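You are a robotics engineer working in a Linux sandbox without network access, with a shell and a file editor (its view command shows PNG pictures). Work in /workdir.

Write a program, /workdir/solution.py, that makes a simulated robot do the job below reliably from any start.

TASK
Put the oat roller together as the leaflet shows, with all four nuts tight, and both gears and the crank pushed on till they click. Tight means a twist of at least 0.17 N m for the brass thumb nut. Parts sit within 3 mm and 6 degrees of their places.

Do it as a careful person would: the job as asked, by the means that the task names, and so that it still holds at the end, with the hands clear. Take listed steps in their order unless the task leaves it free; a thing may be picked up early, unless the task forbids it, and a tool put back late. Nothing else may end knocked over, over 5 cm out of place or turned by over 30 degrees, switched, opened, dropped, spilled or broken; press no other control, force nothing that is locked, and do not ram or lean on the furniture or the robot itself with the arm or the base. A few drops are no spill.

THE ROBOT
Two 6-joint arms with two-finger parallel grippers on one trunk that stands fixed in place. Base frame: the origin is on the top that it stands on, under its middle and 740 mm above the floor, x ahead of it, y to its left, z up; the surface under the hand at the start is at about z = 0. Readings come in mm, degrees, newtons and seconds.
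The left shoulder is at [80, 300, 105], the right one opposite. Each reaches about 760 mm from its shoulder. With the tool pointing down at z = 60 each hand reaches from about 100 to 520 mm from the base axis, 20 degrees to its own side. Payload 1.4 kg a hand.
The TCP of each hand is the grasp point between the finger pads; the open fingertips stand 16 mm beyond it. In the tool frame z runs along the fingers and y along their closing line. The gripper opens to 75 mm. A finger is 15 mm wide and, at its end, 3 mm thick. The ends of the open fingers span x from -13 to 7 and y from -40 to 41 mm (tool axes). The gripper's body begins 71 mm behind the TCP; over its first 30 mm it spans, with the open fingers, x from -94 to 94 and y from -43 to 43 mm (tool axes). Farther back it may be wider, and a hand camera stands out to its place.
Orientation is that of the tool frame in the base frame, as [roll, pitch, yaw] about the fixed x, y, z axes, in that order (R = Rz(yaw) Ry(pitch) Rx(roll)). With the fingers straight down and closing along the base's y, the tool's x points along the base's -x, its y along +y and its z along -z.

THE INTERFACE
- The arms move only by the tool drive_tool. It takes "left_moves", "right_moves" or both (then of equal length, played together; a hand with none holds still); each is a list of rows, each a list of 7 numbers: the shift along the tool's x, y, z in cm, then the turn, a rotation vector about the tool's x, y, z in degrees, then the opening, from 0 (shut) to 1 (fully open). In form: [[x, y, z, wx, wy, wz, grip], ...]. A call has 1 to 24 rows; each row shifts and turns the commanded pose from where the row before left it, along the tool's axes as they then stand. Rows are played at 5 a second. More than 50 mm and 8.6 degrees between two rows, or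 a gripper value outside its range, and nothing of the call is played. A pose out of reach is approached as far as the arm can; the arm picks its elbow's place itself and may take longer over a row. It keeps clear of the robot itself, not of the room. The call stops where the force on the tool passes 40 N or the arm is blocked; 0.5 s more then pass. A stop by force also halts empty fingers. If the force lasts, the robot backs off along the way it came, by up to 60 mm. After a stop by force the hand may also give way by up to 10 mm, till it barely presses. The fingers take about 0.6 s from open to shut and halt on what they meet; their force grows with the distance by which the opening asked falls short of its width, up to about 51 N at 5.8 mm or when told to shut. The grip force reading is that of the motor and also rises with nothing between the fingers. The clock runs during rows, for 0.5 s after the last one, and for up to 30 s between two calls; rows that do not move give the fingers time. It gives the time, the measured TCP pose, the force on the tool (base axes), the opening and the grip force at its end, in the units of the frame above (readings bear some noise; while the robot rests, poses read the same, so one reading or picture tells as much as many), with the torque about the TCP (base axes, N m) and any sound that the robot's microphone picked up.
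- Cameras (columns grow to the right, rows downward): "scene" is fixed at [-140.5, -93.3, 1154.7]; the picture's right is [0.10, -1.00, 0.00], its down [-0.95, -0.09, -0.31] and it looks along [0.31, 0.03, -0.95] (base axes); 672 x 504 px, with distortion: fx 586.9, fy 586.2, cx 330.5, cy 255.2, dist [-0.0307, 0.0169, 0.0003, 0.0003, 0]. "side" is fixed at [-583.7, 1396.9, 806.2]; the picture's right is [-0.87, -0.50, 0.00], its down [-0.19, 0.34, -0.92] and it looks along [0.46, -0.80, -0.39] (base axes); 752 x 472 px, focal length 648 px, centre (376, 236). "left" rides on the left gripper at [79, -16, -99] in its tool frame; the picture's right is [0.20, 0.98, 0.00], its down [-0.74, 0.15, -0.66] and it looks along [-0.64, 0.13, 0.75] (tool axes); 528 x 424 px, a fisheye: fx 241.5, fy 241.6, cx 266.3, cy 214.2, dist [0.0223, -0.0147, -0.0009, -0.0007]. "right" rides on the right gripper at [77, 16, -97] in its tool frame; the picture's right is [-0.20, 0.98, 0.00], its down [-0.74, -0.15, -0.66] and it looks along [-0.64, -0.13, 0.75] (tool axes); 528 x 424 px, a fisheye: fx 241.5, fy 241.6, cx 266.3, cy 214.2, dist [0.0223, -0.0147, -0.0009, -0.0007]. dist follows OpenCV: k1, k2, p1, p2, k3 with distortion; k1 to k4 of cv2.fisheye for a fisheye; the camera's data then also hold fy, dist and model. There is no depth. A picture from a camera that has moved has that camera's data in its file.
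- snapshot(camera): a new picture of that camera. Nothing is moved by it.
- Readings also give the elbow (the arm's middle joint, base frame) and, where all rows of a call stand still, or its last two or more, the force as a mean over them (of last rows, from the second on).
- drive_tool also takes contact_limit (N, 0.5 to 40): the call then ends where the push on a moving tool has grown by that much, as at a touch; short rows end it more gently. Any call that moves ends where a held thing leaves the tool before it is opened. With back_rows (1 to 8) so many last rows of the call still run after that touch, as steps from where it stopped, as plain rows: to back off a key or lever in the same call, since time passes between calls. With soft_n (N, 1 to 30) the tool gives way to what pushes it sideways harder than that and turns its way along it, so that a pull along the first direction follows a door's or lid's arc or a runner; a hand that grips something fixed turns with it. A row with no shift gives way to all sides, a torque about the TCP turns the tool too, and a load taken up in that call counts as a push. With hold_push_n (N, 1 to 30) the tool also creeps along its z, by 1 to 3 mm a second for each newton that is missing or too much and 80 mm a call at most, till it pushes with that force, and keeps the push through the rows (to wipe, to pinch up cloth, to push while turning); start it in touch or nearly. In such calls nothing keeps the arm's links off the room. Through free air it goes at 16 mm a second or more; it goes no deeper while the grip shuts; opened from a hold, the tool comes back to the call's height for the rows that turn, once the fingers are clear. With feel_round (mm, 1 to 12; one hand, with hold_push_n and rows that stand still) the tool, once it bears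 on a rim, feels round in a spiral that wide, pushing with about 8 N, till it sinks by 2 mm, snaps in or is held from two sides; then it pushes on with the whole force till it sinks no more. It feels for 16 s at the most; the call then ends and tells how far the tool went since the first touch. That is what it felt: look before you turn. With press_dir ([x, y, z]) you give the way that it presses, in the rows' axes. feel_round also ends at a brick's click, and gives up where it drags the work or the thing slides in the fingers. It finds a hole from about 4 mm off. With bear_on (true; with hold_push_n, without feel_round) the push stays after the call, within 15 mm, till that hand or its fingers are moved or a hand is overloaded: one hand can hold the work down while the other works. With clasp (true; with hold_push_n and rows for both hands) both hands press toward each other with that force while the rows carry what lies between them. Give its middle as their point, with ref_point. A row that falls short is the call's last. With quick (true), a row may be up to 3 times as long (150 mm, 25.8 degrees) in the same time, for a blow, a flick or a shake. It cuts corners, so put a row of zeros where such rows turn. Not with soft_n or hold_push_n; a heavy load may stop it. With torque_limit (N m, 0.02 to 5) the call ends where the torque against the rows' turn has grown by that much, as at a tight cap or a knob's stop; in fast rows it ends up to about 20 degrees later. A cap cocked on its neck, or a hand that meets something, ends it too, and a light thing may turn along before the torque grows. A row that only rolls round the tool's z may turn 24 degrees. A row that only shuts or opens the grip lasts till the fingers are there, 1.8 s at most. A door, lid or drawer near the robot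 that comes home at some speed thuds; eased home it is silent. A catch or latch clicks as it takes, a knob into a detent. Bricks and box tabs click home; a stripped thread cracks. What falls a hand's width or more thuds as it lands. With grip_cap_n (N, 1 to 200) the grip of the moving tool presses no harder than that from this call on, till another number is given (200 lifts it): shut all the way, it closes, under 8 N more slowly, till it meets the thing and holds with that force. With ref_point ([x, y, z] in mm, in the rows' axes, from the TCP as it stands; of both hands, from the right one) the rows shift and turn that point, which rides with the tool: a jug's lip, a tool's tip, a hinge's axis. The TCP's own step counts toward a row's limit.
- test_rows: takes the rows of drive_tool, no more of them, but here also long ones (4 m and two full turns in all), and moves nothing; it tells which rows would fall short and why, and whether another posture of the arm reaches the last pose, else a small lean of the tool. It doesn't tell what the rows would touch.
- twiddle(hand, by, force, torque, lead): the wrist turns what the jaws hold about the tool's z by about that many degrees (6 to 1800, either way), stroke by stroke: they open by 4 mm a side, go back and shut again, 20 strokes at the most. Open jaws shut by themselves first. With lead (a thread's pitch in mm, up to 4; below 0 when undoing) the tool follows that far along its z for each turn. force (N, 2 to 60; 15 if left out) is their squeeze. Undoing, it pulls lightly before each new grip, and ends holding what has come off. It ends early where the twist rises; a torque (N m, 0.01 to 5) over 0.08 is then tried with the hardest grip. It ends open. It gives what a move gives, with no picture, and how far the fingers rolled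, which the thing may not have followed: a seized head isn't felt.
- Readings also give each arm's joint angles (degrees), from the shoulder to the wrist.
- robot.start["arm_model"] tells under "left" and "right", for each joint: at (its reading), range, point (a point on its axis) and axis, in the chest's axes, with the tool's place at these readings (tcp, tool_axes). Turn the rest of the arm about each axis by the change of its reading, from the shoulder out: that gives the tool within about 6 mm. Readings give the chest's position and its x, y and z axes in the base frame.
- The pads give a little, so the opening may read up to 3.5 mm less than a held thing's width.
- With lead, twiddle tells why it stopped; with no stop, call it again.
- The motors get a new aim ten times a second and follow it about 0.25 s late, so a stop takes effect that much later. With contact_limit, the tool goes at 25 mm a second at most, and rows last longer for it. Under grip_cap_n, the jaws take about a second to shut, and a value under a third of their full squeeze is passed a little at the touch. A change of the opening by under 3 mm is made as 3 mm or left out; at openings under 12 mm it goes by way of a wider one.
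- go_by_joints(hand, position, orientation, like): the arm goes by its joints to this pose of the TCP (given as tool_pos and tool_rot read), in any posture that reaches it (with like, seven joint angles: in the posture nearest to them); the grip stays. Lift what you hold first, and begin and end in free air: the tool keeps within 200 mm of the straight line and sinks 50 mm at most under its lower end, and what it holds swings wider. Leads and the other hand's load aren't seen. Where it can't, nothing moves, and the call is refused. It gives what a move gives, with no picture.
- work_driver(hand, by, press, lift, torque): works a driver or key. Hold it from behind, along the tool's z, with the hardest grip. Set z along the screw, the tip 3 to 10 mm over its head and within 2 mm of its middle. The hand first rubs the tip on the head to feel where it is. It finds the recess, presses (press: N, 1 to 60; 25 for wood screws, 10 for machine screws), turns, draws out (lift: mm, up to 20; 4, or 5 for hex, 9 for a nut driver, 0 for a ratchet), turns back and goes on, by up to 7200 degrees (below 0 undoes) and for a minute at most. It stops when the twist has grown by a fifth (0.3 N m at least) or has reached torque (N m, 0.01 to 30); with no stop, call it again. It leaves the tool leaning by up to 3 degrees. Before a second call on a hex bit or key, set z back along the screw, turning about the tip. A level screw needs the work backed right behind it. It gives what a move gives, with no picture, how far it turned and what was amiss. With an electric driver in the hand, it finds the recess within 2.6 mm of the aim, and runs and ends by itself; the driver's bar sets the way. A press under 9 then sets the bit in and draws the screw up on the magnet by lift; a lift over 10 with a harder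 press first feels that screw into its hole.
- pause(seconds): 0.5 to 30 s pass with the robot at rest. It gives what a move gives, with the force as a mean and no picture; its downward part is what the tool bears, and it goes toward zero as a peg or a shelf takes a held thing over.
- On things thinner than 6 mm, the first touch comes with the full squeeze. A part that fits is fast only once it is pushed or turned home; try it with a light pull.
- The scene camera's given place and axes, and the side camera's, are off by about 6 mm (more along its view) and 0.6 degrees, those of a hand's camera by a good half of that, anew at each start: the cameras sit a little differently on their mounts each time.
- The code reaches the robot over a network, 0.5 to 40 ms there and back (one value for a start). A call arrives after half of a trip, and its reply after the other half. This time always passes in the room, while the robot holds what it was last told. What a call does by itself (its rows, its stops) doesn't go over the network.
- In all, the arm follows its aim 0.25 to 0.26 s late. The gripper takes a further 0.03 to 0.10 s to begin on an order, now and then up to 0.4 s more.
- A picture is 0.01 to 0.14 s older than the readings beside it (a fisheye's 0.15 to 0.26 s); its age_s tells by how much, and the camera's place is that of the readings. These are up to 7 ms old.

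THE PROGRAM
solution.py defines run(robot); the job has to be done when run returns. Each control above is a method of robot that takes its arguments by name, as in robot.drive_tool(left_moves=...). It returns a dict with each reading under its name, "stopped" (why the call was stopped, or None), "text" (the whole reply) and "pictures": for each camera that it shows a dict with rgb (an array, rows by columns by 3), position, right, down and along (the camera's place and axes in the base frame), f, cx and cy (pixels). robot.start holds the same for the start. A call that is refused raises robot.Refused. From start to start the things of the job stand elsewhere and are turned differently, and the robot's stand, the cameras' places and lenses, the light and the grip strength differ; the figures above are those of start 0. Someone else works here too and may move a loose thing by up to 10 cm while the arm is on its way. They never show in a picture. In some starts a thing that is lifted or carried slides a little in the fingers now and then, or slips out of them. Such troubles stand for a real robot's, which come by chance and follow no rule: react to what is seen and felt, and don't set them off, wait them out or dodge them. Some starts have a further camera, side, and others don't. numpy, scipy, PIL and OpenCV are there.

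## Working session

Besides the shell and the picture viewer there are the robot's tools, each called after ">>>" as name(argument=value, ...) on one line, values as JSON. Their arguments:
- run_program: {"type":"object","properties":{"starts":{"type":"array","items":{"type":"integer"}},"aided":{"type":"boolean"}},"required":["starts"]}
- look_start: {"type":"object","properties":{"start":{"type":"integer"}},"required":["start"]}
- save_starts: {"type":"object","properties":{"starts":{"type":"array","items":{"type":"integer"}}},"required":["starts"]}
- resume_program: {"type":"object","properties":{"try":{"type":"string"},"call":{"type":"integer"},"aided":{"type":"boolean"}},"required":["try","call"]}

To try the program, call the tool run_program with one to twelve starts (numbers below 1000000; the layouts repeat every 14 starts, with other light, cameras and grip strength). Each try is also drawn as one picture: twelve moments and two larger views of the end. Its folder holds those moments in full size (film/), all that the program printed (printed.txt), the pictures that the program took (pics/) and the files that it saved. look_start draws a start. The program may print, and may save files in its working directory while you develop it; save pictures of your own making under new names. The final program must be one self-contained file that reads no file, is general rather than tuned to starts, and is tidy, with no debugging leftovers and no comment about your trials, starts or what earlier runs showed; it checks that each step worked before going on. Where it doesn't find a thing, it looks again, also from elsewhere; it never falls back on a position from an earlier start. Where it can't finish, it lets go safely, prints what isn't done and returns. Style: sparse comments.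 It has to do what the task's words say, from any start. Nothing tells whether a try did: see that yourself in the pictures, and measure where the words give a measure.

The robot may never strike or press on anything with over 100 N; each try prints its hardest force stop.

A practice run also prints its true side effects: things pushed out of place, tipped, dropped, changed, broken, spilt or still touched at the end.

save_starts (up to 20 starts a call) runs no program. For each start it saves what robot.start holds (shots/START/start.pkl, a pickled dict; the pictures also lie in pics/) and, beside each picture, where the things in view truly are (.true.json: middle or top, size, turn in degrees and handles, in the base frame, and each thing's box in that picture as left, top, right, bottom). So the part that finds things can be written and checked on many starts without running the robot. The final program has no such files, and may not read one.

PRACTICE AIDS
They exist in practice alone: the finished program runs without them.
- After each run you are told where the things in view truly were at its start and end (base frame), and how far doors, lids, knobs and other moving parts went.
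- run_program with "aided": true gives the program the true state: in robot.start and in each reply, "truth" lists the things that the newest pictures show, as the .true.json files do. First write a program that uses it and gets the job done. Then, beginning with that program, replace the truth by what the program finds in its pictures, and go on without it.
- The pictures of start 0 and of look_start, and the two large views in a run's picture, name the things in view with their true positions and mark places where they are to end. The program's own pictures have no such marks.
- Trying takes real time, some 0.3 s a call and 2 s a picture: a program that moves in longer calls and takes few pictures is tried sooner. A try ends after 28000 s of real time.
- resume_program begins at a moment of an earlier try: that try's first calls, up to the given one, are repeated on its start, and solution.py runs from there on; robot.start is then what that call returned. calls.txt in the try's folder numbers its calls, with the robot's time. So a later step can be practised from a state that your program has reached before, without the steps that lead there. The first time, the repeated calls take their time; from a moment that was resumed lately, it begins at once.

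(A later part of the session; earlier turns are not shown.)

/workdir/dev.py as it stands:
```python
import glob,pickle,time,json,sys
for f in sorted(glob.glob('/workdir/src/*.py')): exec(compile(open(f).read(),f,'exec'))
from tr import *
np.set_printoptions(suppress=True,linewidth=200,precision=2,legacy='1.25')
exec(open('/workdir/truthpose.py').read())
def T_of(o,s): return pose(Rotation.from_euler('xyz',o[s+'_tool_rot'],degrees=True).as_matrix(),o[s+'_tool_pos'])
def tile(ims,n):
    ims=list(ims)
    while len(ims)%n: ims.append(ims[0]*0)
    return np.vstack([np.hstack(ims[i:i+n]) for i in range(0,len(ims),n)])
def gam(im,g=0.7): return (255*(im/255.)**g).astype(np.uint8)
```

View /tmp/m.png

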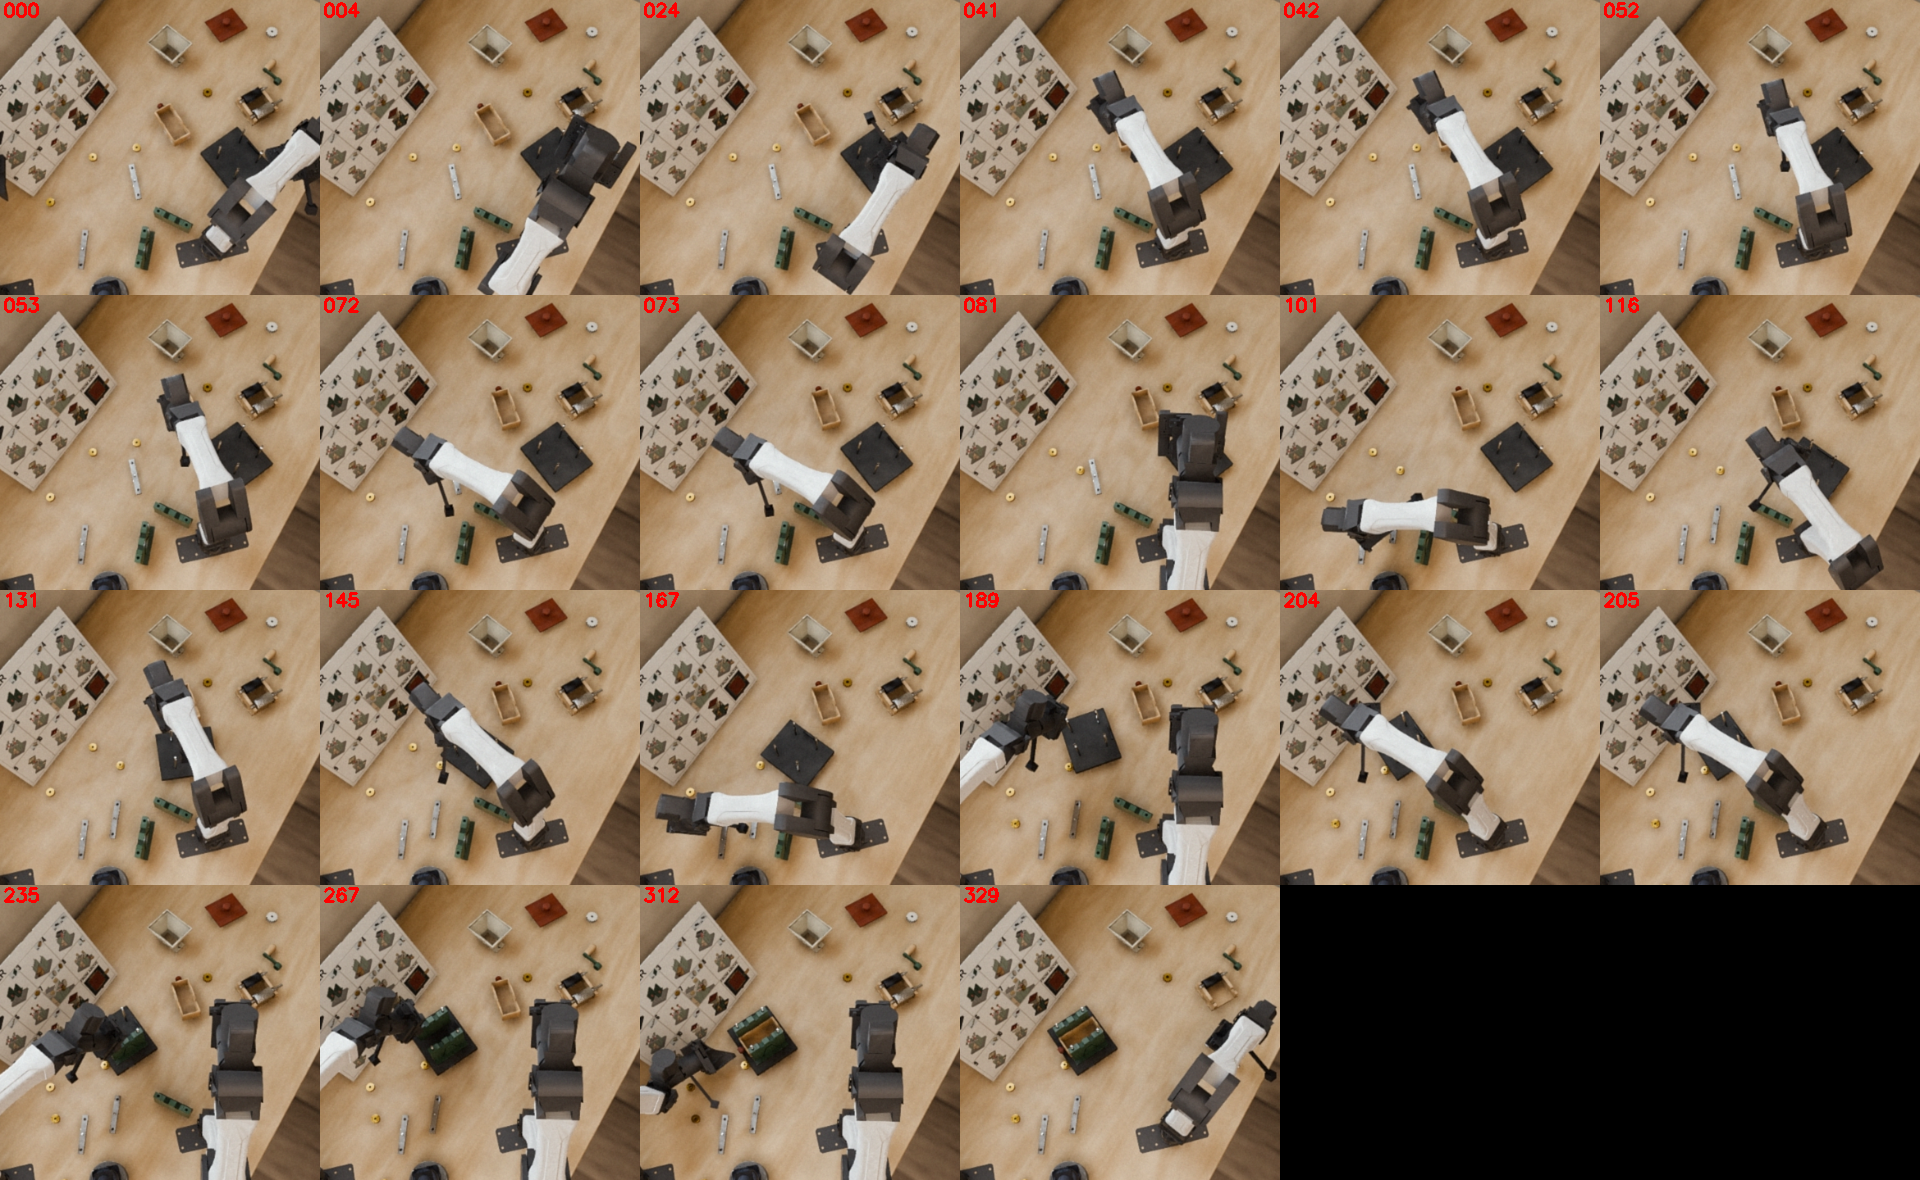

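```bash
cd /workdir; ls; cat fh3.py; echo ------; cat fh.py; echo -----; cat fin.sh mk.sh
```

```text
ba1.pkl
ba1.py
ba2.pkl
ba2.py
ba_lib.py
body.py
col.py
dev.py
dims.py
e.py
e_body.py
e_cr.py
e_drop.py
e_far.py
e_roll.py
e_sv.py
e_where.py
ed.py
exp_lib.py
fd.py
fh.py
fh2.py
fh3.py
fh4.py
fin.sh
fing.py
fit1.py
fs.py
fx.py
fx2.py
fx3.py
fx4.py
fx5.py
fx6.py
fx7.py
fx8.py
fx9.py
fy1.py
fz.py
fz2.py
kin1.py
kin2.py
kin3.py
layouts.pkl
lg.sh
lib0.py
m1.py
m2.py
m3.py
m4.py
mall.sh
mem.py
mem1.py
mem2.py
mk.sh
mkx.sh
mock.py
mont.py
more
mr.py
mt.py
ov.py
ov2.py
pics
plot.py
rep.sh
runs
seatpaths.pkl
shots
solution.py
src
st2.py
start0
stoptest.py
sv.py
t1.py
t2.py
t3.py
t4.py
tr.py
truthpose.py
ut.py
v
vw.py
exec(open('fh.py').read().split("if __name__")[0])
W,H,later,arms=build()
for S in (later[:1],later[:2],later[2:],later):
    t0=time.time(); H.lost=True; ch=Chart(W,S,EVERYWHERE); ch.find([H],0.66); print(len(S),'lost',H.lost,np.round(H.middle),np.round(-H.pose[2,:3],2),round(yaw_of(H.pose)),'%.0fs'%(time.time()-t0))
J=Scout.__new__(Scout); J.world=W; print('covered',[t.kind for t in J.loose() if J.covered(t)]); print(repr(H.pose))
pickle.dump([(t.kind,t.pose) for t in W.things],open('/tmp/w175.pkl','wb'))
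------
exec(open('dev.py').read())
import glob
ArmModel.grip=75
def pic(f):
    p=json.load(open(f[:-4]+'.json')); p['rgb']=cv2.imread(f)[...,::-1].copy(); return p
def build():
    d='runs/039_start175/pics/'; W=World(); arms=[ArmModel(W,s) for s in('left','right')]; P=pic(d+'000_scene.png'); eye=FixedEye(W,P); shots=[]
    for a,s in zip(arms,(1,-1)): a.opening=75; a.q=a.chain.inverse(shift(397,298*s,132)@rz(180)@rx(180))[0]
    shots.append(Shot(W,eye,P))
    for a in arms: a.q=np.r_[-45.,PARKED]
    shots.append(Shot(W,eye,pic(d+'004_scene.png'))); eye.settled=True; Chart(W,shots,EVERYWHERE).find(W.things,0.88)
    for t in W.known: W.tie(t,eye)
    def hand(n):
        a=arms['right' in n]; p=pic(d+n+'.png'); arms['right' not in n].q=np.r_[-45.,PARKED]
        a.q=a.chain.inverse(camera_pose(p)@inv(a.mount))[0]; a.forget_play(0); s=Shot(W,a,p)
        for _ in range(1 if a.settled else 2):
            tr=W.observe(a,s.view,None,True); a.looks+=sum(t.quality>0.5 for t in tr)>2
        return s
    shots+=[hand(n) for n in '007_left 009_left 012_left 016_right 019_right 021_right'.split()]
    for t in W.things: t.lost=True
    Chart(W,shots,EVERYWHERE).find(W.things,0.66); [hand(n) for n in('026_right','029_right')]
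    H=W.of('hopper')[0]; H.lost=H.dropped=True
    later=[hand(n) for n in '043_right 045_right 058_right 063_right'.split()]
    return W,H,later,arms
if __name__=='__main__':
    W,H,later,arms=build(); print([t.kind for t in W.things if t.lost],W.of('white gear')[0].middle)
    Chart.tried=lambda s,k,c,e,m,T:print('   ',k,np.round(apply(T,H.shape.middle)),np.round(-T[2,:3],2),round(yaw_of(T)),round(c,2),round(e,2),round(m,2))
    for S in (later[:2],later):
        t0=time.time(); H.lost=True; ch=Chart(W,S,(np.array((160,-600)),np.array((640,-120)))); ch.find([H],0.66); print('lost',H.lost,np.round(H.middle),np.round(-H.pose[2,:3],2),time.time()-t0)
-----
# final build: no dev lines
cat src/[a-l]*.py | grep -v '#D$' > solution.py
python3 - <<'PY'
import ast,re
s=open('/workdir/solution.py').read(); t=ast.parse(s)
names=[n.name for n in ast.walk(t) if isinstance(n,(ast.FunctionDef,ast.ClassDef))]
names+=[x.id for n in t.body if isinstance(n,ast.Assign) for y in n.targets for x in ast.walk(y) if isinstance(x,ast.Name)]
names+=[(a.asname or a.name) for n in t.body if isinstance(n,(ast.Import,ast.ImportFrom)) for a in n.names]
print('lines',s.count('\n'),'longest',max(map(len,s.split('\n'))),'unused:',[n for n in set(names) if len(re.findall(r'\b'+n+r'\b',s))<2 and not n.startswith('__')])
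import builtins
defined=set(names)|set(dir(builtins))|{n.id for n in ast.walk(t) if isinstance(n,ast.Name) and isinstance(n.ctx,ast.Store)}|{n.arg for n in ast.walk(t) if isinstance(n,ast.arg)}|{n.name for n in ast.walk(t) if isinstance(n,ast.ExceptHandler)}
print('undefined:',{n.id for n in ast.walk(t) if isinstance(n,ast.Name)}-defined)
for f in ast.walk(t):
    if isinstance(f,ast.FunctionDef):
        st={n.id for n in ast.walk(f) if isinstance(n,ast.Name) and isinstance(n.ctx,ast.Store)}|{a.arg for a in f.args.args}
        ld={n.id for n in ast.walk(f) if isinstance(n,ast.Name) and isinstance(n.ctx,ast.Load)}
        if st-ld-{'_','self'}: print('unused local',f.name,st-ld-{'_','self'})
attrs={n.attr for n in ast.walk(t) if isinstance(n,ast.Attribute) and isinstance(n.ctx,ast.Store)}-{n.attr for n in ast.walk(t) if isinstance(n,ast.Attribute) and isinstance(n.ctx,ast.Load)}
print('write-only attrs',attrs)
PY
cat src/*.py truthpose.py ${1:-e.py} > solution.py
```

```bash
cd /workdir; cat src/h_find.py; diff -r /tmp/src_r9 src | head -300
```

```text
# ---------------------------------------------------------------- finding things

# Brightness, red over green and green over blue (logarithms, against the table), and how busy the picture is there.
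TONES = np.array([
    [(0.0, 0.0, 0.0, 0.14), (0.08, 0.025, 0.047, 0.11)], [(-1.06, -0.05, -0.1, 0.3), (0.39, 0.11, 0.18, 0.2)],
    [(-0.79, -0.15, 0.14, 0.38), (0.37, 0.14, 0.13, 0.1)], [(-0.73, 0.48, 0.28, 0.36), (0.28, 0.24, 0.27, 0.16)],
    [(-0.25, 0.12, 0.42, 0.44), (0.24, 0.08, 0.42, 0.06)], [(-0.01, -0.07, -0.1, 0.39), (0.2, 0.06, 0.11, 0.07)],
    [(-0.15, -0.05, -0.08, 0.41), (0.23, 0.08, 0.13, 0.07)], [(-0.28, 0.12, 0.23, 0.42), (0.27, 0.08, 0.21, 0.08)]], np.float32)
LEVELS = np.array([0, 12, 21, 38, 58, 79, 130, 200, 263])
CELL = 5
TWO_WAYS = ('base', 'frame', 'cradle', 'box')
RIVALS = {'nut': 'brass gear', 'brass gear': 'nut'}
TUMBLES = {'frame': ((-1, 0, 0), (1, 0, 0)), 'box': ((-1, 0, 0), (1, 0, 0), (0, 1, 0), (0, 0, 1)),
           'bar': ((1, 0, 0),), 'nut': ((1, 0, 0), (0, 0, 1)), 'white gear': ((1, 0, 0),), 'brass gear': ((1, 0, 0),),
           'crank': ((-1, 0, 0), (4, 0, 3), (4, 1, 3), (4, -1, 3)), 'hopper': ((1, 0, 0), (0, 1, 0), (0, 0, 1))}
EVERYWHERE = ((-300, -1050), (1100, 1050))


class Shot:
    """A picture kept for searching, with the robot masked out."""

    def __init__(self, world, eye, pic):
        self.world, self.eye, self.q, self.view = world, eye, eye.q, View(pic)
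        self.pic = pic  #D
        lens, I = self.view.lens, inv(eye.camera)
        rays = lens.rays(np.mgrid[1.5:lens.h:4, 1.5:lens.w:4][::-1].transpose(1, 2, 0))
        balls = [FIXED_BALLS, np.c_[FOOT_PLATES[::3], np.full(len(FOOT_PLATES[::3]), 10)]]
        balls += [np.column_stack(arm_balls(h, h.q, h is not eye)) + [0, 0, 0, 6 if h.settled else 18] for h in world.hands]
        balls = np.vstack(balls)
        C = apply(I, balls[:, :3])
        far = np.linalg.norm(C, axis=1)
        seen = far > balls[:, 3] + (70 if eye in world.hands else 0)
        limit = np.sqrt(far ** 2 - np.minimum(balls[:, 3], far) ** 2)[seen]
        self.robot = np.array([(row @ C[seen].T > limit).any(-1) for row in rays])
        self.view.free = self.full_size(~self.robot)
        if eye in world.hands:
            M = inv(eye.pose) @ eye.camera
            self.robot |= hand_shape(round(eye.opening)).hides(M[:3, 3], apply(M, 400 * rays.reshape(-1, 3)), 2).reshape(rays.shape[:2])
        self.robot |= rays[..., 2] < 0.47

    def full_size(self, mask):
        return cv2.resize(mask.astype(np.uint8), self.view.rgb.shape[1::-1], interpolation=cv2.INTER_NEAREST)

    def refresh(self):
        """Takes up the latest camera estimate, and masks the things that are known."""
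        self.camera = self.eye.camera_at(self.q)
        self.view.free = self.full_size(~self.robot)
        for thing in self.world.known:
            self.cover(thing)

    def cover(self, thing):
        for corners in thing.shape.corners:
            P = corners if len(corners) > 8 else (corners + np.linspace(0, 0.5, 5)[:, None, None, None] * (corners[:, None] - corners))
            P = apply(inv(self.camera) @ thing.pose, P.reshape(-1, 3))
            P = P[unit(P)[:, 2] > 0.2]
            if len(P):
                cv2.fillConvexPoly(self.view.free, cv2.convexHull(np.round(self.view.lens.project(P)).astype(np.int32)), 0)

    def sharpness(self, P):
        """How much the picture can tell about these points (0 to 1), and their pixels."""
        Pc = apply(inv(self.camera), P)
        uv = self.view.lens.project(Pc)
        fine = np.minimum(1.5 * self.view.lens.fx / np.linalg.norm(Pc, axis=-1), 1) ** 2
        return fine * self.view.inside(Pc, uv), uv

    @cached_property
    def paints(self):
        """How well each pixel agrees with each paint (0 to 1)."""
        corners = [t.middle[:2] for t in self.world.things if t.pose[:2, 3].any()] + [(-60, 0), (200, 0), (60, 200), (60, -200)]
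        for corners in (corners, corners + [(450, 0), (300, 300), (300, -300)]):
            weight, uv = self.sharpness(np.c_[self.world.rng.dirichlet(np.full(len(corners), 0.2), 3000) @ corners, np.zeros(3000)])
            if np.count_nonzero(weight) > 150:
                break
        if np.count_nonzero(weight) < 30:
            return None
        tone = np.log(self.view.soft + 6) @ np.array([[0.5, 1, 0], [0.5, -1, 1], [0, 0, -1]], np.float32)
        plain = np.median(lookup(tone, uv[weight > 0]), 0)
        tone -= plain
        busy = cv2.GaussianBlur(np.linalg.norm(self.view.field(0), axis=2), (0, 0), 3)
        light, red, yellow = tone.transpose(2, 0, 1)
        bare = np.float32((busy < 0.25) & (light > -0.75) & (yellow > -0.08 - 0.3 * np.minimum(light, 0)) & (red < 0.1 - 0.12 * light))
        local = cv2.GaussianBlur(bare[..., None] * tone, (0, 0), 16) / (cv2.GaussianBlur(bare, (0, 0), 16)[..., None] + 0.03)
        tone = np.dstack([tone - local, busy])
        odds = np.dstack([np.prod(1 + ((tone - mean) / sd) ** 2 / 5, 2) ** -1.5 / np.sqrt(sd.prod()) for mean, sd in TONES])
        return np.uint8(255 * odds / odds.max(2, keepdims=True))


class Guise:
    """One way in which a kind of thing can lie, with sample points (x, y, level, paint) of how it looks from above."""

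    def __init__(self, kind, rest=np.eye(4), stock=()):
        self.shape, self.stock = shape_of(kind, stock), stock
        rest = shift(*-apply(rest, self.shape.middle)[:2]) @ rest
        self.rest = shift(z=max(-apply(rest, self.shape.hull)[:, 2].min(), 0)) @ rest
        P, paint = self.shape.skin
        top = np.random.default_rng(0).permutation(len(P))[:1500]
        top = top[~self.shape.hides(apply(inv(self.rest), (0, 0, 5000)), P[top], -0.4)]
        P, paint = apply(self.rest, P[top]), paint[top]
        level = np.abs(P[:, 2:] - LEVELS).argmin(1)
        near = np.flatnonzero(np.abs(P[:, 2] - LEVELS[level]) < 8)
        shares = np.sqrt(np.bincount(paint[near]))
        near = np.concatenate([near[paint[near] == k][:int(60 * share / shares.sum())] for k, share in enumerate(shares)])
        self.inner, self.level, self.paint = P[near, :2], level[near], paint[near]
        eye = apply(inv(self.rest), (0, 0, 5000))
        P = self.shape.edges(eye)
        P, D = (x[~self.shape.hides(eye, P)] for x in (apply(self.rest, P), self.shape.along @ self.rest[:3, :3].T))
        level = np.abs(P[:, 2:] - LEVELS).argmin(1)
        near = np.random.default_rng(0).permutation(np.flatnonzero((np.abs(P[:, 2] - LEVELS[level]) < 8) & (np.abs(D[:, 2]) < 0.1)))[:70]
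        self.edge, self.edge_level, self.edge_way = P[near, :2], level[near], np.arctan2(D[near, 0], -D[near, 1])
        flat = apply(self.rest, self.shape.hull)[:, :2]
        sides, ways = ConvexHull(flat).equations, unit(rz(np.arange(-30, 330, 30.0))[:, :2, 0] * np.ptp(flat, axis=0))
        reach = ((11 - sides[:, 2]) / np.maximum(ways @ sides[:, :2].T, 1e-6)).min(1)
        self.outer = (ways * reach[:, None]).reshape(4, 3, 2)
        self.outer_level = level[cKDTree(P[:, :2]).query(self.outer)[1]]
        self.radius = np.linalg.norm(flat, axis=1).max()
        upright = abs(self.rest[2, 2]) > 0.99
        span = 1 if kind in ROUND and upright else 180 if upright and kind in ('base', 'bar', 'hopper', 'lid') else 360
        self.yaws = np.linspace(0, span, int(span / np.clip(520 / self.radius, 5, 15)) or 1, endpoint=False)


def resting(shape, down):
    """How a shape lies on the face of its hull that is met going `down` from its centre."""
    faces = ConvexHull(shape.hull).equations
    normal = faces[np.argmin(faces[:, :3] @ down / (faces @ np.r_[shape.centre, 1])), :3]
    side = unit(np.cross(normal, (0.01, 1, 0.01) if abs(normal[1]) < 0.7 else (1, 0, 0)))
    return pose([side, np.cross(side, normal), -normal])


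@lru_cache(None)
def fallen_guises(kind):
    return [Guise(kind, resting(shape_of(kind), down)) for down in TUMBLES.get(kind, ())]


@lru_cache(None)
def guises(kind):
    if kind == 'cradle':
        return [Guise(kind, stock=stock) for stock in (ROLLERS, ROLLERS[::-1])]
    return [Guise(kind, rx(a)) for a in (90, -90)] if kind == 'crank' else [Guise(kind)]


class Chart:
    """The paints seen at each place and height over a part of the table, pooled over some shots."""

    def __init__(self, world, shots, area):
        self.world = world
        for shot in shots:
            shot.refresh()
        self.shots = [shot for shot in shots if shot.paints is not None]
        self.x, self.y = (np.arange(lo, hi, CELL, np.float32) for lo, hi in zip(*area))
        self.paints = np.zeros((len(LEVELS), len(PAINTS), len(self.x), len(self.y)), np.float32)
        self.edges = np.zeros((len(LEVELS), len(self.x), len(self.y)), np.complex64)
        for paints, edges, z in zip(self.paints, self.edges, LEVELS):
            P = np.dstack([*np.meshgrid(self.x, self.y, indexing='ij'), np.full(edges.shape, z, np.float32)])
            total = np.full(edges.shape, 0.04, np.float32)
            for shot in self.shots:
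                weight, uv = map(np.float32, shot.sharpness(P))
                for k in (0, 4):
                    paints[k:k + 4] += cv2.remap(shot.paints[..., k:k + 4], uv, None, cv2.INTER_LINEAR).transpose(2, 0, 1) * weight
                field = cv2.remap(shot.view.field(1.8), uv, None, cv2.INTER_LINEAR).view(np.complex64)[..., 0]
                across = np.sqrt(field).conj()
                across = sum((across * d).real * k for d, k in zip(np.gradient(uv.view(np.complex64)[..., 0]), (1, 1j)))
                edges += across ** 2 / (np.abs(across) ** 2 + 1e-9) * np.abs(field) * weight
                total += weight
            paints /= 255 * total
            edges /= total

    def mean(self, maps, points, yaw):
        """For each place, the mean of the maps at the points of a thing that lies there."""
        total = np.zeros((len(self.x), len(self.y)), np.float32)
        for image, (i, j) in zip(maps, np.round(points @ rz(yaw)[:2, :2].T / CELL).astype(int)):
            h, w = max(len(self.x) - abs(i), 0), max(len(self.y) - abs(j), 0)
            total[max(-i, 0):, max(-j, 0):][:h, :w] += image[max(i, 0):, max(j, 0):][:h, :w]
        return total / len(points)

    def fits(self, guise):
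        """For each yaw and place: how well the thing's paints show with bare table on all four sides, and its edges as well."""
        @lru_cache(30)
        def across(level, sector):
            return np.ascontiguousarray((self.edges[level] * np.complex64(np.exp(-2j * np.pi * sector / 12))).real)

        P = self.paints
        around = np.maximum(P[:, 0], 0.7 * P[:, -1]) * (1 - 0.7 * P[:, np.bincount(guise.paint).argmax()])
        around += 0.5 * np.maximum(1 - 2 * P.max(1), 0) + 0.05
        around = np.maximum(around, around[0])
        inner = [P[level, paint] for level, paint in zip(guise.level, guise.paint)]
        sides = [([around[level] for level in levels], points) for levels, points in zip(guise.outer_level, guise.outer)]
        colours, scores = np.zeros((2, len(guise.yaws), len(self.x), len(self.y)), np.uint8)
        for k, yaw in enumerate(guise.yaws):
            colour = self.mean(inner, guise.inner, yaw) * np.prod([self.mean(*side, yaw) for side in sides], 0) ** 0.25
            sectors = np.round((guise.edge_way + np.radians(yaw)) * 12 / np.pi).astype(int) % 12
            edges = self.mean(map(across, guise.edge_level, sectors), guise.edge, yaw) + 0.1
            colours[k], scores[k] = np.clip([200 * colour, 400 * colour * edges], 0, 255)
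        return colours, scores

    def candidates(self, guise, count, hints):
        """Likely poses, the hinted ones among them, each with its colour score."""
        x, y = self.x[:, None], self.y
        colours, scores = self.fits(guise)
        if guise.shape is shape_of('leaflet', ()):
            for layer, facing in zip(scores, np.radians(guise.yaws)):
                layer *= x * np.cos(facing) + y * np.sin(facing) > 250
        else:
            scores *= (np.hypot(x - 60, np.abs(y) - 300) < 880) & (x > -250)
        best, found = scores.max(0), []
        for T in hints:
            flat = T @ inv(guise.rest)
            i, j = np.abs(self.x - flat[0, 3]).argmin(), np.abs(self.y - flat[1, 3]).argmin()
            if flat[2, 2] > 0.99:
                found.append((colours[:, max(i - 1, 0):i + 2, max(j - 1, 0):j + 2].max() / 200, T))
        for thing in self.world.known:
            for x, y, _, r in placed(thing.pose, thing.shape.balls):
                cv2.circle(best, (int((y - self.y[0]) / CELL), int((x - self.x[0]) / CELL)), int(r / CELL), 0, -1)
        for _ in range(count):
            i, j = np.unravel_index(best.argmax(), best.shape)
            if best[i, j] < 20:
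                break
            cv2.circle(best, (int(j), int(i)), int(guise.radius / CELL) + 1, 0, -1)
            n = int(guise.radius / CELL / 3)
            i, j = max(i - n, 0), max(j - n, 0)
            near = scores[:, i:i + 2 * n + 1, j:j + 2 * n + 1]
            by_yaw = near.max((1, 2))
            peaks = (by_yaw >= np.roll(by_yaw, 1)) & (by_yaw >= np.roll(by_yaw, -1)) & (by_yaw > 0.75 * by_yaw.max())
            peaks = sorted(np.flatnonzero(peaks), key=by_yaw.__getitem__, reverse=True)[:4]
            for k in peaks if guise.radius > 20 else range(len(guise.yaws)):
                a, b = np.unravel_index(near[k].argmax(), near[k].shape)
                found.append((colours[k, i + a, j + b] / 200, shift(self.x[i + a], self.y[j + b]) @ rz(guise.yaws[k]) @ guise.rest))
        return found

    def tracks(self, shape, T, count):
        """A shape's edges in the shots that show it best, each with a weight."""
        worth = np.array([shot.sharpness(apply(T, shape.point[::8]))[0].mean() for shot in self.shots])
        found = [(Track(self.shots[k].view, shape, inv(self.shots[k].camera) @ T, []), worth[k]) for k in np.argsort(-worth)[:count]]
        return [(track, weight) for track, weight in found if len(track.shown) > 15]

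    def edge_fit(self, guise, T, tilt=False):
        """Slides and turns a pose onto the edges seen, and tilts it if asked to: (score, pose)."""
        score, free = 0.0, np.eye(6)[:, 2:5] * [0.1 * (len(guise.yaws) > 1), *[2.5 + guise.radius / 16] * 2]
        free, scales, effort = (np.diag([0.1, 0.1, 0.06, 5, 5, 4]), (1, 0.5, 0.25), (1500, 3)) if tilt else (free, (1, 0.4), (400, 2))
        for scale in scales:
            flat, tracks = pose(T[:3, :3].T, guise.shape.middle), self.tracks(guise.shape, T, 4)
            if not tracks:
                return 0.0, T
            parts = [(track.view, *track.slide(90, self.world.rng), weight) for track, weight in tracks]
            score, g = search([(view, uv, angle * weight, J @ adjoint(flat) @ free * scale) for view, uv, angle, J, weight in parts],
                              self.world.rng, *effort)
            T = nudge(T @ flat, free * scale @ g) @ inv(flat)
            if score < 0.15:
                break
        return score, T

    def match(self, shape, T, only=None):
        """The share of a shape's edges (or of `only` some) that the shots show just where they belong."""
        slack = adjoint(shift(*shape.middle)) @ np.diag(spread(0.3, 1.2) ** 2) @ adjoint(shift(*shape.middle)).T
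        hits, total = 0.0, 0.03
        for track, weight in self.tracks(shape, T, 6):
            track.measure(track.Z, 3)
            change = np.zeros(6)
            for blur in (1.3, 0.9, 0.7, 0.6):
                H, b = track.normal_equations(change, blur)
                change = np.linalg.solve(H + inv(slack), b)
            share = track.share * (1 if only is None else only[track.shown])
            weight *= min(share.sum() / 12, 1)
            hits, total = hits + weight * np.minimum(track.hit * 1.6, 1) @ share / (share.sum() + 1e-6), total + weight
        return hits / total

    def contact(self, guise, T, margin):
        """The largest share of a thing's surface that lies within a margin of one of the known things."""
        P = apply(T, guise.shape.skin[0][::5])
        near = [t for t in self.world.known if np.linalg.norm(t.middle - P.mean(0)) < t.shape.radius + guise.shape.radius]
        return max((np.mean(t.shape.depth(apply(inv(t.pose), P)).min(1) < margin) for t in near), default=0)

    def take(self, thing, guise, T):
        self.world.put_on_table(thing, T, 2, 2)
        if (T @ inv(guise.rest))[2, 2] < 0.9999:
            self.world.loosen(thing, spread((2, 2, 0), (0, 0, 1.5)), flat_axes(thing))
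        for kind, at in zip(guise.stock, CRADLE_SEATS):
            self.world.put(self.world.of(kind)[0], T @ shift(0, *at), None, spread((0.01, 0.3, 1.5), (3, 2, 0.3)))
        for shot, member in product(self.shots, [thing, *self.world.of(*guise.stock)]):
            shot.cover(member)

    def lead(self, first, second):
        """By how much one (guise, pose) shows better than another, judged by the edges that they do not share."""
        points = [apply(T, guise.shape.edges(apply(inv(T), T[:3, 3] + (0, 0, 900)))) for guise, T in (first, second)]
        a, b = (self.match(guise.shape, T, cKDTree(others).query(own)[0] > 2.5)
                for (guise, T), own, others in zip((first, second), points, points[::-1]))
        return a - b

    def stop_shown(self, T):
        """How plainly the back stop's face shows as a dark strip, with the base at T; below zero if it does not."""
        total = 0.0
        for shot in self.shots:
            y = 59.5 if apply(inv(T), shot.camera[:3, 3])[1] < 62 else 66
            rows = [(y, 18.8), (y, 21.5), (y, 24.5), (y, 27.5), (y, 30), (46, 18.8)]
            (seen, face), (also, beside) = (shot.sharpness(apply(T, [[(x, *row) for x in xs] for row in rows]))
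                                            for xs in (range(-22, 23, 4), (-58, -50, -42, -34, 34, 42, 50, 58)))
            if np.mean(seen > 0) > 0.85 and np.mean(also > 0) > 0.85:
                a, b = (np.median(np.log(lookup(shot.view.soft, uv).mean(-1) + 6), 1) for uv in (face, beside))
                darker, pixels = (b - a)[:-1].max() - max(b[-1] - a[-1], 0), np.linalg.norm(face[0] - face[4], axis=1).mean()
                total += np.clip(darker - 0.12, -0.08, 0.3) * min(pixels / 4, 1) ** 2
        return total

    def best_twin(self, kind, guise, T):
        """Of a pose and its look-alikes, the one that shows best, and its lead over the next."""
        about = T @ inv(guise.rest) @ shift(-7 * (kind == 'frame'))
        turned = about @ rz(180) @ inv(about) @ T
        if kind == 'base':
            leads = self.stop_shown(T) - self.stop_shown(turned)
        else:
            turned = self.edge_fit(guise, turned)[1]
            leads = self.lead((guise, T), (guise, turned))
        T = turned if leads < 0 else T
        if guise.stock:
            guise = max(guises(kind), key=lambda g: self.stock_fit(g, T))
        return guise, T, abs(leads)

    def stock_fit(self, guise, T):
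        """How much brighter the fluted roller's place is than the black one's."""
        light = {kind: np.zeros(2) for kind in ROLLERS}
        for shot, (kind, at) in product(self.shots, zip(guise.stock, CRADLE_SEATS)):
            weight, uv = shot.sharpness(apply(T @ shift(0, *at), [(x, 0, 8) for x in range(-20, 21, 4)]))
            light[kind] += weight @ np.log(lookup(shot.view.soft, uv).mean(1) + 6), weight.sum() + 1e-6
        return np.divide(*light['fluted roller']) - np.divide(*light['black roller'])

    def rival_match(self, kind, T):
        """How well the part that looks much like this kind shows in the same place."""
        if kind not in RIVALS:
            return 0.0
        guise = guises(RIVALS[kind])[0]
        return self.match(guise.shape, self.edge_fit(guise, T)[1])

    def propped(self, guise, T, least):
        """Fits a thing as leaning on another: (match, edge score, pose); the match is 0 if that is not plausible."""
        edges, T = self.edge_fit(guise, T, True)
        match, lowest = self.match(guise.shape, T), apply(T, guise.shape.hull)[:, 2].min()
        return match * (match > least and abs(lowest) < 4), edges, moved(T, -lowest * UP)

    def ranked(self, kind, count, hints, fallen):
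        found = []
        for guise in guises(kind) + (fallen_guises(kind) if fallen else []):
            for colour, T in self.candidates(guise, count, hints):
                edges, T = self.edge_fit(guise, T)
                match = self.match(guise.shape, T) if edges > 0.12 else 0
                if fallen and guise.radius > 25 and colour > 0.25 and match < 0.6 and self.contact(guise, T, 10):
                    match, edges, T = max((match, edges, T), self.propped(guise, T, match + 0.12), key=lambda fit: fit[0])
                if match > 0.5:
                    doubt = 2 * max(self.rival_match(kind, T) - match, 0) if guise in guises(kind) else 0.03
                    found.append((0.4 * colour + edges + 0.6 * match - doubt, guise, T))
                self.tried(kind, colour, edges, match, T)  #D
        return sorted(found, key=lambda f: -f[0])

    def find(self, things, least):
        """Places those of the lost things that show clearly, large ones first."""
        for kind in COUNT:
            wanted = [t for t in things if t.kind == kind and t.lost and not (kind in ROLLERS and self.world.of('cradle')[0].lost)]
            hints = [t.pose for t in wanted if t.pose[:2, 3].any()]
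            count, fallen = len(wanted) + 4 + 4 * (kind == 'brass gear'), any(t.dropped for t in wanted)
            for score, guise, T in self.ranked(kind, count, hints, fallen) if wanted else []:
                if wanted and score > least and self.contact(guise, T, 0.5) <= 0.12:
                    thing = wanted.pop()
                    thing.sure = 1.0
                    if kind in TWO_WAYS and guise in guises(kind):
                        guise, T, thing.sure = self.best_twin(kind, guise, T)
                    self.take(thing, guise, T)
diff -r /tmp/src_r9/e_world.py src/e_world.py
139c139
<     size, weight = J.shape[2], sum(np.abs(p[2]).sum() for p in parts)
---
>     size, weight = J.shape[2], sum(np.abs(p[2]).sum() for p in parts) + 1e-9
diff -r /tmp/src_r9/h_find.py src/h_find.py
237,238c237,238
<     def edge_fit(self, guise, T):
<         """Slides and turns a pose onto the edges seen: (score, pose)."""
---
>     def edge_fit(self, guise, T, tilt=False):
>         """Slides and turns a pose onto the edges seen, and tilts it if asked to: (score, pose)."""
240c240,241
<         for scale in (1, 0.4):
---
>         free, scales, effort = (np.diag([0.1, 0.1, 0.06, 5, 5, 4]), (1, 0.5, 0.25), (1500, 3)) if tilt else (free, (1, 0.4), (400, 2))
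>         for scale in scales:
246c247
<                               self.world.rng, 400, 2)
---
>                               self.world.rng, *effort)
267c268,269
<     def crowded(self, guise, T):
---
>     def contact(self, guise, T, margin):
>         """The largest share of a thing's surface that lies within a margin of one of the known things."""
270c272
<         return any(np.mean(t.shape.depth(apply(inv(t.pose), P)).min(1) < 0.5) > 0.12 for t in near)
---
>         return max((np.mean(t.shape.depth(apply(inv(t.pose), P)).min(1) < margin) for t in near), default=0)
273a276,277
>         if (T @ inv(guise.rest))[2, 2] < 0.9999:
>             self.world.loosen(thing, spread((2, 2, 0), (0, 0, 1.5)), flat_axes(thing))
328a333,338
>     def propped(self, guise, T, least):
>         """Fits a thing as leaning on another: (match, edge score, pose); the match is 0 if that is not plausible."""
>         edges, T = self.edge_fit(guise, T, True)
>         match, lowest = self.match(guise.shape, T), apply(T, guise.shape.hull)[:, 2].min()
>         return match * (match > least and abs(lowest) < 4), edges, moved(T, -lowest * UP)
> 
334a345,346
>                 if fallen and guise.radius > 25 and colour > 0.25 and match < 0.6 and self.contact(guise, T, 10):
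>                     match, edges, T = max((match, edges, T), self.propped(guise, T, match + 0.12), key=lambda fit: fit[0])
348c360
<                 if wanted and score > least and not self.crowded(guise, T):
---
>                 if wanted and score > least and self.contact(guise, T, 0.5) <= 0.12:
diff -r /tmp/src_r9/i_a_scout.py src/i_a_scout.py
4a5
> MOST_SEARCHES = 4
18c19
<         self.tried, self.poised = None, []
---
>         self.tried, self.poised, self.vain_searches = None, [], 0
86a88
>                 self.vain_searches = 0
87a90
>         self.vain_searches += 1
156a160,164
>     def covered(self, thing):
>         """Whether another loose part lies over a thing."""
>         return any(t.shape.hides(apply(inv(t.pose), thing.middle + 900 * UP), apply(inv(t.pose), thing.middle[None]), 8)[0]
>                    for t in self.loose() if t is not thing and t.shape.radius > thing.shape.radius)
> 
168c176
<             else:
---
>             elif thing.lost or not self.covered(thing):
diff -r /tmp/src_r9/j_move.py src/j_move.py
221c221,223
<         """For each spot of a far thing, the best way to draw it nearer with a fingertip."""
---
>         """Ways to draw a thing with a fingertip: nearer if it is far off, or else away from what hems it in."""
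>         if not thing.on_table:
>             return []
222a225,234
>         if reach_of(arm, thing.middle) > 560:
>             lengths = np.clip(reach_of(arm, thing.middle) - 615, 35, 70), 30
>             ways = self.strokes(arm, thing, skip, (0, 15, -15, 30, -30, 45, -45), lengths, (-12, 0, 12), range(34, 76, 3))
>             if ways:
>                 return ways
>         return by_cost(way for arm in self.arms if reach_of(arm, thing.middle) < 640
>                        for way in self.strokes(arm, thing, skip, range(-180, 180, 30), (50, 30), range(0, 360, 30), range(0, 61, 15), True))
> 
>     def strokes(self, arm, thing, skip, angles, lengths, azimuths, leans, freeing=False):
>         """For each spot of a thing, the best stroke that draws it along at one of some angles to the way toward the arm."""
225,227c237,238
<         skin, wanted = apply(thing.pose, thing.shape.skin[0][::3]), np.clip(reach_of(arm, thing.middle) - 615, 35, 70)
<         found = {}
<         for angle, length in product((0, 15, -15, 30, -30, 45, -45), (wanted, 30) if reach_of(arm, thing.middle) > 560 and thing.on_table else ()):
---
>         skin, found = apply(thing.pose, thing.shape.skin[0][::3]), {}
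>         for angle, length in product(angles, lengths):
231c242
<             if gaps[1:].min() < min(gaps[0], 8):
---
>             if gaps[1:].min() < min(gaps[0], 8) or freeing and (gaps[2] < gaps[0] + 3 or gaps[-1] < gaps[0] + 12):
234c245
<                 own = k / 2 + (angle / 30) ** 2 + (wanted - length) / 25 + 10 / min(gaps[-1] + 3, 30)
---
>                 own = k / 2 + (lengths[0] - length) / 25 + 10 / min(gaps[-1] + 3, 30) + (40 / gaps[-1] if freeing else (angle / 30) ** 2)
237c248
<                 G = touches(spot, UP, radial, (-12, 0, 12), range(34, 76, 3), 13)
---
>                 G = touches(spot, UP, radial, azimuths, leans, 13)
diff -r /tmp/src_r9/k_haul.py src/k_haul.py
234a235,236
>                 if self.vain_searches >= MOST_SEARCHES:
>                     raise
diff -r /tmp/src_r9/l_job.py src/l_job.py
322c322
<                 if not tries_left:
---
>                 if not tries_left or self.vain_searches >= MOST_SEARCHES:
```

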